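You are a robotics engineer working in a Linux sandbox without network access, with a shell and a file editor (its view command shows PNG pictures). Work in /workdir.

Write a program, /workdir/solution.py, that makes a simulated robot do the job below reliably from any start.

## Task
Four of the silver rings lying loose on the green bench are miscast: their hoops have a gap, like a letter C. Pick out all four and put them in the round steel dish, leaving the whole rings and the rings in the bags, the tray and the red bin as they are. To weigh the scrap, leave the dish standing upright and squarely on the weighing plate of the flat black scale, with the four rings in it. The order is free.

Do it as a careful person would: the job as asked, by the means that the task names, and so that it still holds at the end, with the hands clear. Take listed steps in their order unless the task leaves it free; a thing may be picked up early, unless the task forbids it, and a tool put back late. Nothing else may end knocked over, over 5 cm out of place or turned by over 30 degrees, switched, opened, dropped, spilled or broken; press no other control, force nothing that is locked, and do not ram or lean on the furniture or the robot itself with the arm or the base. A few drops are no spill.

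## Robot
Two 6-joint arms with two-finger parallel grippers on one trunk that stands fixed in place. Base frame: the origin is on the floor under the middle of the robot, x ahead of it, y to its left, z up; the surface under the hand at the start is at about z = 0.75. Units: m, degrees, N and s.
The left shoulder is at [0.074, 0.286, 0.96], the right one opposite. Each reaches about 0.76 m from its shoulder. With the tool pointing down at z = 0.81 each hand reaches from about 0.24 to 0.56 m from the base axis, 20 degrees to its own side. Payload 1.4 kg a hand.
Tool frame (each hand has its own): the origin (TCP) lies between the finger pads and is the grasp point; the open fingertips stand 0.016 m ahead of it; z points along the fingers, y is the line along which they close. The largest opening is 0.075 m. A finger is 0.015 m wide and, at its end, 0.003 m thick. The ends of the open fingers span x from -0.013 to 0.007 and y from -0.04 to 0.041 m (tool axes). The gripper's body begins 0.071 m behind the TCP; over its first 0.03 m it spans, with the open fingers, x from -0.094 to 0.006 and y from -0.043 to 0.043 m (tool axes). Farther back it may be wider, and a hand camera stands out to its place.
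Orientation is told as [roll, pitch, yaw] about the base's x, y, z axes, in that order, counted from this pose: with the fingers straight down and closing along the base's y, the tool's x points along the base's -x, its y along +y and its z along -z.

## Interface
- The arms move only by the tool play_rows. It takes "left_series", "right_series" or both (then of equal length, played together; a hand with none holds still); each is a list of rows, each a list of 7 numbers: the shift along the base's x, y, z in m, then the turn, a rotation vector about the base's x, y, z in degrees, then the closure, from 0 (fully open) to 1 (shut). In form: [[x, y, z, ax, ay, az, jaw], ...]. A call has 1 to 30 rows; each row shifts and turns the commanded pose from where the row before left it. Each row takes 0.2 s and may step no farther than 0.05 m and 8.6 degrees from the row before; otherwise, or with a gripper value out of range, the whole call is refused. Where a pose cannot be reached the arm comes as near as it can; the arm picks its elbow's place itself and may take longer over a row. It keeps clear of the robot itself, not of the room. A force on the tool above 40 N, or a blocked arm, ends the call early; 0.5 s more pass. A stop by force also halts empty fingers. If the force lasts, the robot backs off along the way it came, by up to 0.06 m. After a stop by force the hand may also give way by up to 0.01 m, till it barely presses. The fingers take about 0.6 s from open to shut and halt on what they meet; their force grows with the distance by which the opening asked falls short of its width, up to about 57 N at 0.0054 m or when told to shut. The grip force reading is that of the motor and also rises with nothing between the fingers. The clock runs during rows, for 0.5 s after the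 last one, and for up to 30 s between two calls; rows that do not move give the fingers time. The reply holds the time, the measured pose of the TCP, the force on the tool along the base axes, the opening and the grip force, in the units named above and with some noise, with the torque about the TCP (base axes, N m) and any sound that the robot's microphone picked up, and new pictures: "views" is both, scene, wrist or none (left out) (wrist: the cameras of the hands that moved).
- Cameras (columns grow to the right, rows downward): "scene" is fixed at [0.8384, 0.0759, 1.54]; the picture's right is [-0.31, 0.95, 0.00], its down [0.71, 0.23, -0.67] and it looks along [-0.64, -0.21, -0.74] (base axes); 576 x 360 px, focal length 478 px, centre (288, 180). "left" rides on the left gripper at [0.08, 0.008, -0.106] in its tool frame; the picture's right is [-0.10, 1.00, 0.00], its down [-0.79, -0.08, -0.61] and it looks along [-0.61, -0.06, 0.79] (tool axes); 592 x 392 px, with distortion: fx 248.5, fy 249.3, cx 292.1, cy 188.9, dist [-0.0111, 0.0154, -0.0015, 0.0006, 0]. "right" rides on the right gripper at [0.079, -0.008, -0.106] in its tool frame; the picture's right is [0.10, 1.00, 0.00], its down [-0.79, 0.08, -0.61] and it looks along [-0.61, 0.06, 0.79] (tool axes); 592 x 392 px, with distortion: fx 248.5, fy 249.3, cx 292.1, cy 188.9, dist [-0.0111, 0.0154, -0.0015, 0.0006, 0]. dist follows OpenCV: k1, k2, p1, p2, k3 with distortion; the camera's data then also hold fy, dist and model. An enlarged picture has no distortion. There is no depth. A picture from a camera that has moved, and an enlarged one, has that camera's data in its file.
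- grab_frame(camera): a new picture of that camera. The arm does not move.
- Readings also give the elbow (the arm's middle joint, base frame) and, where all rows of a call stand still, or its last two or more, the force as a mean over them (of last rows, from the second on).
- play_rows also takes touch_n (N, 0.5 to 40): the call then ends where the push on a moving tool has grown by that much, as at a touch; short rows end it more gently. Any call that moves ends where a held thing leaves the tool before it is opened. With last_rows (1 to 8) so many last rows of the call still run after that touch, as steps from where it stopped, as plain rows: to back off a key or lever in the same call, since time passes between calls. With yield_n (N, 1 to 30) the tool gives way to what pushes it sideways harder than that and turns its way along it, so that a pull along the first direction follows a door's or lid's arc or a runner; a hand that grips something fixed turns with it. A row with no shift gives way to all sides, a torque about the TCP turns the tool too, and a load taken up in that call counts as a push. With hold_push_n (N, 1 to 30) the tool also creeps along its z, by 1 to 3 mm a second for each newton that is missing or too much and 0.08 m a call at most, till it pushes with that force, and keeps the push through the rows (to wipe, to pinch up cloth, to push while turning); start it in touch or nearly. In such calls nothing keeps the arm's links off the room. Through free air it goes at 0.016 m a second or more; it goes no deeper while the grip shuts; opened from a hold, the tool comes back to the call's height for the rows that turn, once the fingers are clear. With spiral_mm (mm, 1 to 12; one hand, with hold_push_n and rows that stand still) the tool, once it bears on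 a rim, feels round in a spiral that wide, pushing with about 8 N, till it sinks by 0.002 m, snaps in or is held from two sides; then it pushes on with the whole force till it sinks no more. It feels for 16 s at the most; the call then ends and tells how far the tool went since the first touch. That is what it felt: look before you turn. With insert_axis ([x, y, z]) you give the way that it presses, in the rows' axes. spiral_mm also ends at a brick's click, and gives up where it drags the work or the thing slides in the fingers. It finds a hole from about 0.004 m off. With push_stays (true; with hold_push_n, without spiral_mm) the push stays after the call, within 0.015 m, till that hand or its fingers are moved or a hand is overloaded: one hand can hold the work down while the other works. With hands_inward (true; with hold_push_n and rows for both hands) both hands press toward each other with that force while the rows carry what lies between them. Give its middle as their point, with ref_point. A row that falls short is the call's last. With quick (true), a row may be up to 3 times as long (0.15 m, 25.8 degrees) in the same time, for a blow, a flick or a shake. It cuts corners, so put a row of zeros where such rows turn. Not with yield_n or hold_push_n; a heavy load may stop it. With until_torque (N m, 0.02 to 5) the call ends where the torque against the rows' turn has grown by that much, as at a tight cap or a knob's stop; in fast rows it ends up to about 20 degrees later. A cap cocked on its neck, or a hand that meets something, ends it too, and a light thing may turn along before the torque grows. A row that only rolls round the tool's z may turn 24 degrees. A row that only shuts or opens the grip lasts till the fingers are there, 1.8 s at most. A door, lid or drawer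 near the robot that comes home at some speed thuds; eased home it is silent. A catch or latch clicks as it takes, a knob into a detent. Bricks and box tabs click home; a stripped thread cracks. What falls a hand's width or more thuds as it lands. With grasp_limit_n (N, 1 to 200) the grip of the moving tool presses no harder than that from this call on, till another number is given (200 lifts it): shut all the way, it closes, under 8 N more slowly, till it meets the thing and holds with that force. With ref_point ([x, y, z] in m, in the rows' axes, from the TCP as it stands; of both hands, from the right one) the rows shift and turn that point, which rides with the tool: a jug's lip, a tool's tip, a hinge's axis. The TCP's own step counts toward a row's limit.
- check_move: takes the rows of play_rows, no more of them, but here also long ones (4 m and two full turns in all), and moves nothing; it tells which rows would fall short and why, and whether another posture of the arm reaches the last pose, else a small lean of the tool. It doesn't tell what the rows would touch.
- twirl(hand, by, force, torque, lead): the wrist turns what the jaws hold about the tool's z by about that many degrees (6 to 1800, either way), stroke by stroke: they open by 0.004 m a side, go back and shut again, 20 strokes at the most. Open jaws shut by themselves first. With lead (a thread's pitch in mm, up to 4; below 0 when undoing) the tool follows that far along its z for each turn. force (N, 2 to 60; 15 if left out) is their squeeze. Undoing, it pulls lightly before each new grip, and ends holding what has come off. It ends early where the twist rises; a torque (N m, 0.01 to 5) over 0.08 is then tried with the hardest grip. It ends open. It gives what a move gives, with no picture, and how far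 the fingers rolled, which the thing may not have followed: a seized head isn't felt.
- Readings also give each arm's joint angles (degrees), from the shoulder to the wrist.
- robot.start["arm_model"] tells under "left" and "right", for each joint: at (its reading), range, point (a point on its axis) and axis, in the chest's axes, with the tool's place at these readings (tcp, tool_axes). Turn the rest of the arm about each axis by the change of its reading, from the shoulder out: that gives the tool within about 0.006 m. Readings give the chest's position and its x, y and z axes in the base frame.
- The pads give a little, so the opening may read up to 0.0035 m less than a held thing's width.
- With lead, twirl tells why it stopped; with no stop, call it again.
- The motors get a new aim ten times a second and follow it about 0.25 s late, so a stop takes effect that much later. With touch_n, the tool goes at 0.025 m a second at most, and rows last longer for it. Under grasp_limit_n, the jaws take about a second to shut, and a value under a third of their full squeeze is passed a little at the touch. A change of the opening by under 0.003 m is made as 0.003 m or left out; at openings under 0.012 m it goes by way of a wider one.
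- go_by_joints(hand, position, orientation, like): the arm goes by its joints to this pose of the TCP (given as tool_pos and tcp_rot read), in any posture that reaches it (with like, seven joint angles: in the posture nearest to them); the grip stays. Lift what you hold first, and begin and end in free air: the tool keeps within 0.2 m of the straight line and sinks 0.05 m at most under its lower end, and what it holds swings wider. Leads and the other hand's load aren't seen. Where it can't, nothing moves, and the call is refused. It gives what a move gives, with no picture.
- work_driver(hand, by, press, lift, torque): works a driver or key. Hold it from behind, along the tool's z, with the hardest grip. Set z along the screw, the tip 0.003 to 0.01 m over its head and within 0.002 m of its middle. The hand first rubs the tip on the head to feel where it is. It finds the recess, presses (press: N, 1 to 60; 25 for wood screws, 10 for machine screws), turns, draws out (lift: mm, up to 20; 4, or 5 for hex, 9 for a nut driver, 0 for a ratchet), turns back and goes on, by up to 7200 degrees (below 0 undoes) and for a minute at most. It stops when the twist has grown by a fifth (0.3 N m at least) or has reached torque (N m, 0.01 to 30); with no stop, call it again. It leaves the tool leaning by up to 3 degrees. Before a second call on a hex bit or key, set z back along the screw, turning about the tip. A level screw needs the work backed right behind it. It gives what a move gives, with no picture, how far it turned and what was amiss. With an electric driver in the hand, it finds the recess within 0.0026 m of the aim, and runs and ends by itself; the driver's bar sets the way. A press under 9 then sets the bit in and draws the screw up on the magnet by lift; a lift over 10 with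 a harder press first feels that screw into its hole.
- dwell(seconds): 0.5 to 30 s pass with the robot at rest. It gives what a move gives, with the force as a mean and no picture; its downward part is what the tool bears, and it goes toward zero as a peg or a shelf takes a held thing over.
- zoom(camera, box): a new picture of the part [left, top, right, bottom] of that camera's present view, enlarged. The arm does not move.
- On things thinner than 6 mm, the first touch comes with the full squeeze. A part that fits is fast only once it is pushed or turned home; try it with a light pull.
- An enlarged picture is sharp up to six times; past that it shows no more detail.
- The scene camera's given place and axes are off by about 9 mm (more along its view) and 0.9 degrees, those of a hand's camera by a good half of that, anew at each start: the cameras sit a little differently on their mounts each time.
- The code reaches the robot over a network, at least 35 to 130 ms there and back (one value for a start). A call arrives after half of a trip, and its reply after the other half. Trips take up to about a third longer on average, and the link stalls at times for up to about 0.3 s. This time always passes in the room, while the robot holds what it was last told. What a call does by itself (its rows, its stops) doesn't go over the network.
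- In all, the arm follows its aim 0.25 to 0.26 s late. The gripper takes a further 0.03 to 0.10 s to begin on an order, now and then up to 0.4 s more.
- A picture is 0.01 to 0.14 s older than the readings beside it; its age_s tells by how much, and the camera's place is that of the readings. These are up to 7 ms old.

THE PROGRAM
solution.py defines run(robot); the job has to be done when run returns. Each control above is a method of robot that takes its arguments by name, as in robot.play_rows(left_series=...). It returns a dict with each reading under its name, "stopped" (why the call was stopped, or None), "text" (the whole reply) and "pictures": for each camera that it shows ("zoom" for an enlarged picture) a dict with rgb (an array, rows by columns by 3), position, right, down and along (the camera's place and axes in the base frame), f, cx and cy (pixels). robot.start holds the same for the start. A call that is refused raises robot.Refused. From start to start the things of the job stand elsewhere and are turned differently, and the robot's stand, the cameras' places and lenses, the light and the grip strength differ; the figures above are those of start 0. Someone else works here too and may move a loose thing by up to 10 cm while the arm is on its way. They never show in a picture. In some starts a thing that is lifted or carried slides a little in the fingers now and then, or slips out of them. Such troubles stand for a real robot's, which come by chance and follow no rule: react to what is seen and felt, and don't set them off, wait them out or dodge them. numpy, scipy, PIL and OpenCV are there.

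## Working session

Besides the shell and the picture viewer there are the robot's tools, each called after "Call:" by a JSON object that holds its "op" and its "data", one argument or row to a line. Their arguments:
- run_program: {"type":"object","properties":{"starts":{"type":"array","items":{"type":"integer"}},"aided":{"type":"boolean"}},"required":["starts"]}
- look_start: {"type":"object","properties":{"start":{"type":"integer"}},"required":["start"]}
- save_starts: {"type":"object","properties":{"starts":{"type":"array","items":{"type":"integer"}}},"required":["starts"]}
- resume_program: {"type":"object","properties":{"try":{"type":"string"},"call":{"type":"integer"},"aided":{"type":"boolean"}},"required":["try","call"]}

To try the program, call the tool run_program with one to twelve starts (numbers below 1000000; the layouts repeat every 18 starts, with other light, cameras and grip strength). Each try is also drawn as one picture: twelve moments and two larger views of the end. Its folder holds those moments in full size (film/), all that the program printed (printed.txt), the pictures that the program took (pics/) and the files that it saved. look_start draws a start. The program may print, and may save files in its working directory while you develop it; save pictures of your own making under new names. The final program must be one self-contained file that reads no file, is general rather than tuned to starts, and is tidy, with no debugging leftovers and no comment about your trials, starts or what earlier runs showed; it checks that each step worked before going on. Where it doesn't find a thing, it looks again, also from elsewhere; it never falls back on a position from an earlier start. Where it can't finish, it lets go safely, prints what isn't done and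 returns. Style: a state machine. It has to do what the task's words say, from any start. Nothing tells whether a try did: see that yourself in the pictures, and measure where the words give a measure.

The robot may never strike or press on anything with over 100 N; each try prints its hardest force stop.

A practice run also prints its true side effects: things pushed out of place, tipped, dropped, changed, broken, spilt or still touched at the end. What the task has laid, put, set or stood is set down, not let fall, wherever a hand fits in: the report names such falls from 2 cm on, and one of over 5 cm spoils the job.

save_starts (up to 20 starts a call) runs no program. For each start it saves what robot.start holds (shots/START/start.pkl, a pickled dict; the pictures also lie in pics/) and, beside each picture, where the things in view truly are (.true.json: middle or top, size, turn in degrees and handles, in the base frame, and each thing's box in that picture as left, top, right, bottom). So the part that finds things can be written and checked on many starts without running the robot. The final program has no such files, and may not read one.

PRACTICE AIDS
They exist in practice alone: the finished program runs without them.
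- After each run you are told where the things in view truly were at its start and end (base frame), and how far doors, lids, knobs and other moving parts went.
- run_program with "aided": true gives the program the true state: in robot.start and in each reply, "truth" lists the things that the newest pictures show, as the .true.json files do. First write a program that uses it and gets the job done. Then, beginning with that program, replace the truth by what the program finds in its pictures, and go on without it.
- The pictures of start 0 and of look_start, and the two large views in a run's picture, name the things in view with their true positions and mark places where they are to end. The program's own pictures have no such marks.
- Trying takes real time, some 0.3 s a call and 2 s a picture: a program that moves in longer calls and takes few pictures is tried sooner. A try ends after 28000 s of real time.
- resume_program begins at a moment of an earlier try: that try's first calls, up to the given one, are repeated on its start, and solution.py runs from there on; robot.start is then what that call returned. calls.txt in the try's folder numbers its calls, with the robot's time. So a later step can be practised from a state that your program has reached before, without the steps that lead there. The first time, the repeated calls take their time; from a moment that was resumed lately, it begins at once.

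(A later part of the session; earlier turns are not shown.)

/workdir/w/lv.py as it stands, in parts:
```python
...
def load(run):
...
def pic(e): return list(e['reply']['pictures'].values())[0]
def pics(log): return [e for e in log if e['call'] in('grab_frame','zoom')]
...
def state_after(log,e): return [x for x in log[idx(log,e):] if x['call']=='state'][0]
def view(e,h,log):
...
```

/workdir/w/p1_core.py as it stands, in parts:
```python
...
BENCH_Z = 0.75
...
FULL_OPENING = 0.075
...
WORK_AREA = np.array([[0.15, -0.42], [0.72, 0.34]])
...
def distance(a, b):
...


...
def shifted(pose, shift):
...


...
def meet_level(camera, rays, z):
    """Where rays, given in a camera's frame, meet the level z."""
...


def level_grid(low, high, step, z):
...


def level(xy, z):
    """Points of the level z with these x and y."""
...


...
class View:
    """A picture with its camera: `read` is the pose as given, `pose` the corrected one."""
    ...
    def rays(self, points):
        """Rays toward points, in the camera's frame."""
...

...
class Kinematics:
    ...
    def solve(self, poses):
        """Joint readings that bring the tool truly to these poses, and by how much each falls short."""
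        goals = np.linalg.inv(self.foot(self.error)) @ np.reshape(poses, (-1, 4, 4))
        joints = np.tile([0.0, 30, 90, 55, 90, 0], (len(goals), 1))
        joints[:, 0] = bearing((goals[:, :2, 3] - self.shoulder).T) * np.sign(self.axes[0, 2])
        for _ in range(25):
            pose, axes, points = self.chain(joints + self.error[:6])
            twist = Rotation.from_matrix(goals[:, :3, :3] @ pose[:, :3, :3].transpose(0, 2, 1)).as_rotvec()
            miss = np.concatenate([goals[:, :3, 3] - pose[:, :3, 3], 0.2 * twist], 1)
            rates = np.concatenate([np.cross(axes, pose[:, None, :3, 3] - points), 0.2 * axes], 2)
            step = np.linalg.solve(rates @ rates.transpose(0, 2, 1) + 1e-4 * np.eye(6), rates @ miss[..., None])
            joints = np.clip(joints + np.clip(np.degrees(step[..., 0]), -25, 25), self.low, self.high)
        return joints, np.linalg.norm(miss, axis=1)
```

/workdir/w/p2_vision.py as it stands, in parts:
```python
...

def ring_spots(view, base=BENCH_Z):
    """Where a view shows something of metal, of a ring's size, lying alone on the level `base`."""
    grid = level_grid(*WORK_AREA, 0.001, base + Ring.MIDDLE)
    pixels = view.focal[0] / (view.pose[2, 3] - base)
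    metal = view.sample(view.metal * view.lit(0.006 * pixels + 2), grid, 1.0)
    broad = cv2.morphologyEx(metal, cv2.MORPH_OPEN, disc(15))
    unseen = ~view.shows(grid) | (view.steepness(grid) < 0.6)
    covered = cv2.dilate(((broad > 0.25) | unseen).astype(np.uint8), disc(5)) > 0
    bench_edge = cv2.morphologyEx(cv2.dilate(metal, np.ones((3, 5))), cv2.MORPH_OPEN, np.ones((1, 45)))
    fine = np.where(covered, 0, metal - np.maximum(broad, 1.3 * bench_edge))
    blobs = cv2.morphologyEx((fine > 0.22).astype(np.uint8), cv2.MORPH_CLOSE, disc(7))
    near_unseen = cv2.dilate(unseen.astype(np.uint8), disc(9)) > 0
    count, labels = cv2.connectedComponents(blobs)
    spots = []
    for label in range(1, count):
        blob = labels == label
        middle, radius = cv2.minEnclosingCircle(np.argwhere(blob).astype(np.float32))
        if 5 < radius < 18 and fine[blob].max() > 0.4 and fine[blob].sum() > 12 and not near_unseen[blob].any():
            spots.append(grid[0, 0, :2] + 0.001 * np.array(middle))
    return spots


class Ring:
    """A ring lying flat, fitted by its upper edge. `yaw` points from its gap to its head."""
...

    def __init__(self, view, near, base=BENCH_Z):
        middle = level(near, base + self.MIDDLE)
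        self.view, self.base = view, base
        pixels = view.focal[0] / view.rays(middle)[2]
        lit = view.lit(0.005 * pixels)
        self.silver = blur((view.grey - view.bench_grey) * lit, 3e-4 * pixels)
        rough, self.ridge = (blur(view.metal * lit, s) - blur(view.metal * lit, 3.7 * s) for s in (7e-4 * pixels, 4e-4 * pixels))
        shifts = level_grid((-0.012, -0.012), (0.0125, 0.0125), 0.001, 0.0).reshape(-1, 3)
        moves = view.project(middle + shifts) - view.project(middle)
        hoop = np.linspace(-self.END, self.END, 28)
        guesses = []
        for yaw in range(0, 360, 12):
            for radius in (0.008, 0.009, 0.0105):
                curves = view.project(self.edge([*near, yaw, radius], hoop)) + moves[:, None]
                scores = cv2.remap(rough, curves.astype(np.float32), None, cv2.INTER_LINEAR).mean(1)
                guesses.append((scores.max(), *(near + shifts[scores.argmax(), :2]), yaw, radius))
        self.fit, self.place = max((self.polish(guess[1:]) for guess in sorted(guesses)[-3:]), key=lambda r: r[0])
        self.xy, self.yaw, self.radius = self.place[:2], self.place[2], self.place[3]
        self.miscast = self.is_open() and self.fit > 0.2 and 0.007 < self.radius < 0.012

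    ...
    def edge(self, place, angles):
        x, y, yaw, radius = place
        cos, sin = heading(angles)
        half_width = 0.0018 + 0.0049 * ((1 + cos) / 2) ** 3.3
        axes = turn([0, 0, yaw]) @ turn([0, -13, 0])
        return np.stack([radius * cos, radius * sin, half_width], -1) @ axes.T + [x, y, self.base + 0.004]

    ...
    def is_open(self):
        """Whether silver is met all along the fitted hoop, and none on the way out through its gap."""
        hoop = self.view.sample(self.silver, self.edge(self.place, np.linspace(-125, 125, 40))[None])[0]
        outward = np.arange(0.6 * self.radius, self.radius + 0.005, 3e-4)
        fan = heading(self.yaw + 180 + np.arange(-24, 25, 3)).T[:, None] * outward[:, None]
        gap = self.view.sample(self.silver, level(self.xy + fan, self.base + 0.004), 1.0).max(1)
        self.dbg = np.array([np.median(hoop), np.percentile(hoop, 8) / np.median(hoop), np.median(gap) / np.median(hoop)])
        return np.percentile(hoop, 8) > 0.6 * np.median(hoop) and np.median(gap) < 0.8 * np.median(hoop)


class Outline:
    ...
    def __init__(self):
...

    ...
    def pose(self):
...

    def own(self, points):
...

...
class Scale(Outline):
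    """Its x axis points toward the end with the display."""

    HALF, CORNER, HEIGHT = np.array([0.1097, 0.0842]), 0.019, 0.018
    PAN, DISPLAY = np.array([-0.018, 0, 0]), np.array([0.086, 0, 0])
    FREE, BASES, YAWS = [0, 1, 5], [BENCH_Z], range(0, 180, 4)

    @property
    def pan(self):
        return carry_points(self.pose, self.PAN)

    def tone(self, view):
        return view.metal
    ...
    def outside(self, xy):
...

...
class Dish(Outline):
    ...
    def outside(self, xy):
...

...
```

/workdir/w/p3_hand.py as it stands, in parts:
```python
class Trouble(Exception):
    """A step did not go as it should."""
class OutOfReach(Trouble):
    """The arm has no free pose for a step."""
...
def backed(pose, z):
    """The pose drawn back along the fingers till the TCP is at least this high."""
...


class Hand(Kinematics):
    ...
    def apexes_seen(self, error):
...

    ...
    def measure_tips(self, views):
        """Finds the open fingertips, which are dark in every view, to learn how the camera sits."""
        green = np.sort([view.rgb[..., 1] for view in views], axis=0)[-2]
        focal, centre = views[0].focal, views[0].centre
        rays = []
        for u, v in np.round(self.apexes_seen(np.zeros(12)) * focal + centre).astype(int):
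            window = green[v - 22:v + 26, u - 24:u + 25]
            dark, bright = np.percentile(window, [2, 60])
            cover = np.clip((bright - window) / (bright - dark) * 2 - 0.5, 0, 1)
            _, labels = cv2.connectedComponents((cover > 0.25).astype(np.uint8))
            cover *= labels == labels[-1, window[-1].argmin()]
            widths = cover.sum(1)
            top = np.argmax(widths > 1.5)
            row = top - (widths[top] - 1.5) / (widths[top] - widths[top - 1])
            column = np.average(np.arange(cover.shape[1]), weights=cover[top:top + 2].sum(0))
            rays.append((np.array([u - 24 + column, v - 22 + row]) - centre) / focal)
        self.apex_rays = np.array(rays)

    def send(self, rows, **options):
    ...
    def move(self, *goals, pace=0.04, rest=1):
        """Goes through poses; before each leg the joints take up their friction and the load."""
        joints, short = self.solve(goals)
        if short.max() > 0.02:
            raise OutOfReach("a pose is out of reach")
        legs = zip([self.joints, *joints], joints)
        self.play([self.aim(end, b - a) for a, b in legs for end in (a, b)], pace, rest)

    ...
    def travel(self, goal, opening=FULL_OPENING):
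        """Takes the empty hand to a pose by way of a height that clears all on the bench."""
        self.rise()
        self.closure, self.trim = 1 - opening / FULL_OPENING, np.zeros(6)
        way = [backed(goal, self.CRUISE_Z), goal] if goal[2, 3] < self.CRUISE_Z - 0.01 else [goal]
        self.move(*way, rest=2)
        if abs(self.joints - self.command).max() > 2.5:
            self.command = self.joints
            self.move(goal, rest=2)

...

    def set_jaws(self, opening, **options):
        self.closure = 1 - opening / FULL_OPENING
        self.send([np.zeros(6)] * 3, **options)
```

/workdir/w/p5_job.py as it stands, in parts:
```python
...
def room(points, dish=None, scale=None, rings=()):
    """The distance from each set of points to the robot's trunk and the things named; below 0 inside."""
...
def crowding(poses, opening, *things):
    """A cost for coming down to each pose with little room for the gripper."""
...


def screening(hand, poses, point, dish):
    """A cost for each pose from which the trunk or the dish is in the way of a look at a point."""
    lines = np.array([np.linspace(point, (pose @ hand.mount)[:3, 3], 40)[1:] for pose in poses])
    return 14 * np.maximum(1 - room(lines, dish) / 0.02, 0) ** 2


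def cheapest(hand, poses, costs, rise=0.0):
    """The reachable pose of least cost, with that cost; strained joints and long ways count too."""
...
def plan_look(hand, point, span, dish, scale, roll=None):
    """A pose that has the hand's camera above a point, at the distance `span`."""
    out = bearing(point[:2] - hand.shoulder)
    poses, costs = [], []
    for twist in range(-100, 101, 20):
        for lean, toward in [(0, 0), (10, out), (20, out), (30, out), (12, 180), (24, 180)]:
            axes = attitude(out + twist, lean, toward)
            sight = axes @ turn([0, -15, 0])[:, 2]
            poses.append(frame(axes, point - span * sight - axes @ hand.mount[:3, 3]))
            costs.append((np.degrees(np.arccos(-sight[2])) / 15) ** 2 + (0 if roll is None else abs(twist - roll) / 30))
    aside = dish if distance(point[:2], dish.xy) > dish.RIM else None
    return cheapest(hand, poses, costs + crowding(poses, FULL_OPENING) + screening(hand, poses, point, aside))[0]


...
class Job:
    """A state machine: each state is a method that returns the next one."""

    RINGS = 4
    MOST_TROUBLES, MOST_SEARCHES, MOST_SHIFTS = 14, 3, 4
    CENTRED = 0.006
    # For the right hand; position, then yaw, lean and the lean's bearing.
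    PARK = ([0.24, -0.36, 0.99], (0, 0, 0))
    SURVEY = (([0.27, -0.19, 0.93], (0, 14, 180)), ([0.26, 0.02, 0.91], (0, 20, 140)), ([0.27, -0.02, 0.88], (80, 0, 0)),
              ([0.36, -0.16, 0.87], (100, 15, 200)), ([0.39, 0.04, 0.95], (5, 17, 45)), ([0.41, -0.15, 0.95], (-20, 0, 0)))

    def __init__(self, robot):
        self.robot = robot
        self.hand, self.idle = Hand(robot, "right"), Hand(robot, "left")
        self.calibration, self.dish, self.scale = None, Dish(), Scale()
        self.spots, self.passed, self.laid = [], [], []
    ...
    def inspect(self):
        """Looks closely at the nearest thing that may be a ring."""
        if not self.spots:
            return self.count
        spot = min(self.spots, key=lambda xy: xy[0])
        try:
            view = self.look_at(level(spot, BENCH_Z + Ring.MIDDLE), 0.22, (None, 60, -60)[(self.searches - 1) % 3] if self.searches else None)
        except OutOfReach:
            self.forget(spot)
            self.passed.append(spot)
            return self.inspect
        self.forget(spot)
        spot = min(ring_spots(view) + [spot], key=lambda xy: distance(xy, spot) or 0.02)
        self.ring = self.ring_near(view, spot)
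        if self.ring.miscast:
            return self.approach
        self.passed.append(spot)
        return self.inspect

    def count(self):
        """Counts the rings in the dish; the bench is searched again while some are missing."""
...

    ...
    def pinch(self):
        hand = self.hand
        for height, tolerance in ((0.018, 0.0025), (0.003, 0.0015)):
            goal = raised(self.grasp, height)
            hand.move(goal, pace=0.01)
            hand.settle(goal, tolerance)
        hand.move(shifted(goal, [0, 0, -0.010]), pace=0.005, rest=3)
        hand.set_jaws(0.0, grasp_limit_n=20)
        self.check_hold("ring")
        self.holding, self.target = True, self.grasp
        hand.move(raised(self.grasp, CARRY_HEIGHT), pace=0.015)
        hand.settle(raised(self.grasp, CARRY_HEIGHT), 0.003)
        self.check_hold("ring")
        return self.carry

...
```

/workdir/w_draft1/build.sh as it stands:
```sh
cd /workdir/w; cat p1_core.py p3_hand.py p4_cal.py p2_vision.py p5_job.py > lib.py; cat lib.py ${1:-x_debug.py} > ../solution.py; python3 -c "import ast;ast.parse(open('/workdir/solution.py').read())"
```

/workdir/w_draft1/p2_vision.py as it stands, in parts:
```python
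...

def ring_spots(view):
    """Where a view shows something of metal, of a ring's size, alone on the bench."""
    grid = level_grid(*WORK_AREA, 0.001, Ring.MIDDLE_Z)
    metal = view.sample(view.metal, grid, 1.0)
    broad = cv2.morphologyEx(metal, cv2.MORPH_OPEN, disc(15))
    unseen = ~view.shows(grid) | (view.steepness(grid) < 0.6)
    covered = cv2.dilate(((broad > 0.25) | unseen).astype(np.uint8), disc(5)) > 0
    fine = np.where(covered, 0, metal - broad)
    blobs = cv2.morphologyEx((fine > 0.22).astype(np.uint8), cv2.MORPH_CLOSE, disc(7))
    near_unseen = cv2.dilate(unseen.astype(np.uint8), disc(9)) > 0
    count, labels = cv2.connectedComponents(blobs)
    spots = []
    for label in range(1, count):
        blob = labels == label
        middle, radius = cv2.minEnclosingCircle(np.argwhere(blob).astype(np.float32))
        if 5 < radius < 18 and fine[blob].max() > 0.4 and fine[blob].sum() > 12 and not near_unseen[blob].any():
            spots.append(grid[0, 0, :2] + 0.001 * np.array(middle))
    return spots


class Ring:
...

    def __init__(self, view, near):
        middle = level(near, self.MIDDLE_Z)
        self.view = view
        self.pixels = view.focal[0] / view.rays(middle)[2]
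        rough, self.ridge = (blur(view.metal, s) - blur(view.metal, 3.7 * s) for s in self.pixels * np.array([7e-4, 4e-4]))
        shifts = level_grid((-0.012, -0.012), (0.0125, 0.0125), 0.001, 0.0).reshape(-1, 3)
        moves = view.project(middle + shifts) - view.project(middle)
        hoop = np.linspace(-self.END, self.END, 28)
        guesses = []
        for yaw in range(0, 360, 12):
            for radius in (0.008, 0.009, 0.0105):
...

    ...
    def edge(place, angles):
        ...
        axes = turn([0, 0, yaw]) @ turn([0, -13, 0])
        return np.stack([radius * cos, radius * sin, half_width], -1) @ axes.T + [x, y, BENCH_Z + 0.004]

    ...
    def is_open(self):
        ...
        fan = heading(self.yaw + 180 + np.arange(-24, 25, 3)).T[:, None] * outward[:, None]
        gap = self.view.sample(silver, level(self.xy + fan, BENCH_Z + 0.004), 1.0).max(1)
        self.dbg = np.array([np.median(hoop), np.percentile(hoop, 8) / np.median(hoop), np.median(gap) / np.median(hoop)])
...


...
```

```bash
cd /workdir/w; mkdir -p ../w_draft2 && cp p*.py x_debug.py ../w_draft2/; python3 - <<'E'
import re
def sub(f,a,b):
    s=open(f).read();assert s.count(a)==1,(f,a,s.count(a));open(f,'w').write(s.replace(a,b))
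# solver with limits
sub('p1_core.py','''            step = np.linalg.solve(rates @ rates.transpose(0, 2, 1) + 1e-4 * np.eye(6), rates @ miss[..., None])
            joints = np.clip(joints + np.clip(np.degrees(step[..., 0]), -25, 25), self.low, self.high)
''','''            step = steps(rates, miss)
            rates[np.where(step > 0, joints >= self.high, joints <= self.low)] = 0
            joints = np.clip(joints + np.clip(np.degrees(steps(rates, miss)), -25, 25), self.low, self.high)
''')
sub('p1_core.py','''by how much each falls short."""
''','''by how much each falls short."""
        def steps(rates, miss):
            return np.linalg.solve(rates @ rates.transpose(0, 2, 1) + 1e-4 * np.eye(6), rates @ miss[..., None])[..., 0]

''')
# fingertips
sub('p3_hand.py','''        rays = []
        for u, v in np.round(self.apexes_seen(np.zeros(12)) * focal + centre).astype(int):
            window = green[v - 22:v + 26, u - 24:u + 25]
            dark, bright = np.percentile(window, [2, 60])
''','''        expected, found, half = self.apexes_seen(np.zeros(12)) * focal + centre, [], 30
        for u, v in np.round(expected).astype(int) - half:
            window = green[v:v + 2 * half, u:u + 2 * half]
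            dark, bright = np.percentile(window, 2), np.percentile(window[:half], 25)
''')
sub('p3_hand.py','''            rays.append((np.array([u - 24 + column, v - 22 + row]) - centre) / focal)
        self.apex_rays = np.array(rays)
''','''            found.append([u + column, v + row])
        if not (abs(found - expected) < half - 4).all():
            raise Trouble("the fingertips are not recognised")
        self.apex_rays = (found - centre) / focal
''')
sub('p3_hand.py','''        joints, short = self.solve(goals)
        if short.max() > 0.02:
            raise OutOfReach("a pose is out of reach")
        legs''','''        joints = self.solve(goals)[0]
        legs''')
sub('p3_hand.py','''        way = [backed(goal, self.CRUISE_Z), goal] if goal[2, 3] < self.CRUISE_Z - 0.01 else [goal]
        self.move(*way, rest=2)
''','''        if goal[2, 3] < self.CRUISE_Z - 0.01:
            self.move(backed(goal, self.CRUISE_Z))
        self.move(goal, rest=2)
''')
sub('p3_hand.py','''    def set_jaws(''','''    def touch_down(self, goal):
        """Sinks from a pose just above the bench till the fingertips rest on it."""
        for depth in (0.010, 0.014, 0.018):
            self.move(shifted(goal, [0, 0, -depth]), pace=0.005, rest=3)
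            if self.pose[2, 3] > goal[2, 3] - depth + 0.0035:
                return

    def set_jaws(''')
sub('p5_job.py','''        hand.move(shifted(goal, [0, 0, -0.010]), pace=0.005, rest=3)
''','''        hand.touch_down(goal)
''')
# ring
sub('p2_vision.py','''def ring_spots(view, base=BENCH_Z):
    """Where a view shows something of metal, of a ring's size, lying alone on the level `base`."""
    grid = level_grid(*WORK_AREA, 0.001, base + Ring.MIDDLE)
    pixels = view.focal[0] / (view.pose[2, 3] - base)''','''def ring_spots(view):
    """Where a view shows something of metal, of a ring's size, lying alone on the bench."""
    grid = level_grid(*WORK_AREA, 0.001, BENCH_Z + Ring.MIDDLE)
    pixels = view.focal[0] / (view.pose[2, 3] - BENCH_Z)''')
sub('p2_vision.py','''    def __init__(self, view, near, base=BENCH_Z):
        middle = level(near, base + self.MIDDLE)
        self.view, self.base = view, base
''','''    def __init__(self, view, near):
        middle = level(near, BENCH_Z + self.MIDDLE)
        self.view = view
''')
sub('p2_vision.py','[x, y, self.base + 0.004]','[x, y, BENCH_Z + 0.004]')
sub('p2_vision.py','np.arange(-24, 25, 3)','np.arange(-33, 34, 3)')
sub('p2_vision.py','level(self.xy + fan, self.base + 0.004)','level(self.xy + fan, BENCH_Z + 0.004)')
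sub('p2_vision.py','np.median(gap) / np.median(hoop)])','np.percentile(gap, 20) / np.median(hoop), np.median(gap) / np.median(hoop)])')
sub('p2_vision.py','np.median(gap) < 0.8 * np.median(hoop)','np.percentile(gap, 20) < 0.65 * np.median(hoop)')
sub('p2_vision.py','np.array([-0.018, 0, 0])','np.array([-0.016, 0, 0])')
sub('p5_job.py','''def screening(hand, poses, point, dish):
    """A cost for each pose from which the trunk or the dish is in the way of a look at a point."""''','''def screening(hand, poses, point, *things):
    """A cost for each pose from which the trunk or a thing is in the way of a look at a point."""''')
sub('p5_job.py','room(lines, dish)','room(lines, *things)')
sub('p5_job.py','''    aside = dish if distance(point[:2], dish.xy) > dish.RIM else None
    return cheapest(hand, poses, costs + crowding(poses, FULL_OPENING) + screening(hand, poses, point, aside))[0]''','''    aside = [thing if thing.outside(thing.own(point)[:2]) > 0 else None for thing in (dish, scale)]
    return cheapest(hand, poses, costs + crowding(poses, FULL_OPENING) + screening(hand, poses, point, *aside))[0]''')
sub('p5_job.py','''0.22, (None, 60, -60)[(self.searches - 1) % 3] if self.searches else None)''','''0.22, self.ROLLS[self.searches % len(self.ROLLS)])''')
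sub('p5_job.py','''    CENTRED = 0.006
''','''    CENTRED = 0.006
    ROLLS = (None, None, 60, -60)       # the side from which a ring is inspected, search by search
''')
E
sh build.sh; cat > t24.py <<'E'
from lv import *
for run in sys.argv[1:]:
    log,h=load(run);V=[View(pic(e)) for e in pics(log) if e['state']=='survey' and e['kw']['camera']=='right'][:6]
    h.measure_tips(V);px=h.apex_rays*V[0].focal+V[0].centre;nom=h.apexes_seen(np.zeros(12))*V[0].focal+V[0].centre
    print(run,(px-nom).ravel(),'sep %.1f'%(distance(*px)-distance(*nom)))
E
python3 t24.py 008_start18 008_start22 008_start23 008_start25 009_start21 009_start27 009_start31 009_start33 009_start34 009_start41 007_start0 007_start7
cat > t27.py <<'E'
from lv import *
# ring classification on all logged zooms
for run in sys.argv[1:]:
    log,h=load(run);out=[]
    for e in pics(log):
        if e['call']=='zoom' and e['state'] in('inspect','approach'):
            s=state_after(log,e);v=view(e,h,log)
            near=meet_level(v.pose,np.array([[(v.size[0]/2-v.centre[0])/v.focal[0],(v.size[1]/2-v.centre[1])/v.focal[1],1]]),.756)[0]
            if distance(near,s['ring'][:2])>.02: near=s['ring'][:2]
            r=Ring(v,near)
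            if not(r.miscast and r.dbg[2]<.25 and r.dbg[1]>.85 and r.fit>.33): print(' ',run,e['n'],e['state'][:3],(r.xy*1e3).round(),'r%.1f f%.2f'%(r.radius*1e3,r.fit),(r.dbg*100).astype(int),r.miscast)
E
python3 t27.py 008_start23 009_start21 009_start41 009_start31 008_start25 008_start22
```

```text
008_start18 [-4.5  1.1  0.8 -0.1] sep 5.3
008_start22 [-13.6   6.3  -7.1   6.9] sep 6.6
008_start23 [-7.2 -3.2  6.7 -0.9] sep 14.0
008_start25 [-12.8   2.6  -5.6   2.1] sep 7.1
009_start21 [5.7 6.1 4.5 7.1] sep -1.2
009_start27 [-0.5 -8.5 10.6 -8.4] sep 11.1
009_start31 [-0.3 -0.7 -1.1 -1.1] sep -0.8
009_start33 [-8.1  6.9 -4.9  7.8] sep 3.2
009_start34 [2.3 5.  7.5 4.1] sep 5.1
009_start41 [-5.9  6.8  3.1  6.5] sep 8.9
007_start0 [-4.9 -2.9  1.8 -1.7] sep 6.7
007_start7 [ -5.6   5.7 -14.9   3.7] sep -9.5
  008_start23 61 ins [ 387. -249.] r8.5 f0.38 [ 44  83  96 101] False
  008_start23 81 ins [633.  82.] r11.7 f0.30 [37 36 97 97] False
  008_start23 102 ins [ 387. -247.] r8.4 f0.37 [ 43  72 104 104] False
  008_start23 106 ins [634.  80.] r11.2 f0.31 [37 12 92 94] False
  008_start23 129 ins [175. 115.] r8.3 f0.23 [ 43  62 127 129] False
  008_start23 132 ins [ 388. -249.] r8.4 f0.34 [ 43  81 105 106] False
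  008_start23 135 ins [633.  79.] r11.2 f0.31 [37 11 92 94] False
  008_start23 168 app [163. 117.] r8.1 f0.32 [ 44  95 103 103] False
  009_start21 25 app [213.  14.] r7.2 f0.23 [ 49  76 101 102] False
  009_start21 121 ins [ 353. -246.] r8.4 f0.38 [45 73 96 98] False
  009_start21 124 ins [455. 227.] r-0.7 f0.19 [ 49  53 109 110] False
  009_start21 128 ins [502.  62.] r7.8 f0.18 [48  7 17 93] False
  009_start21 131 ins [547.  66.] r6.5 f0.12 [ 42  89 106 107] False
  009_start21 134 ins [602.  83.] r11.5 f0.31 [ 39  16  99 101] False
  009_start21 137 ins [616. 108.] r10.7 f0.33 [39 51 98 99] False
  009_start21 140 ins [ 650. -141.] r11.1 f0.33 [ 38  77 104 105] False
  009_start21 167 ins [ 352. -248.] r8.8 f0.39 [ 43  92 105 107] False
  009_start21 170 ins [601.  83.] r11.4 f0.31 [40 14 98 98] False
  009_start21 173 ins [616. 106.] r10.7 f0.33 [ 38  48  99 100] False
  009_start21 199 ins [ 355. -248.] r8.9 f0.35 [ 48  73 100 101] False
  009_start21 202 ins [486.  58.] r2.6 f0.20 [ 47  95 103 208] False
  009_start21 205 ins [602.  79.] r11.4 f0.31 [ 39  24  99 101] False
  009_start21 208 ins [615. 106.] r10.6 f0.32 [ 40  48 100 100] False
  009_start21 232 app [320. 115.] r10.6 f0.37 [ 48  90  71 107] False
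  009_start41 24 app [173. 119.] r7.9 f0.34 [ 42  72 102 103] False
  009_start31 84 ins [ 343. -250.] r8.4 f0.38 [ 45  74 101 102] False
  008_start25 21 ins [204. -32.] r6.8 f0.15 [35 29 34 48] False
  008_start25 48 app [432.  71.] r10.9 f0.35 [44 67 -3 -2] True
  008_start25 68 ins [ 432. -200.] r8.9 f0.35 [ 45  73 103 103] False
  008_start22 22 ins [151.  -4.] r8.0 f0.02 [  6 -68 -19 -10] False
```

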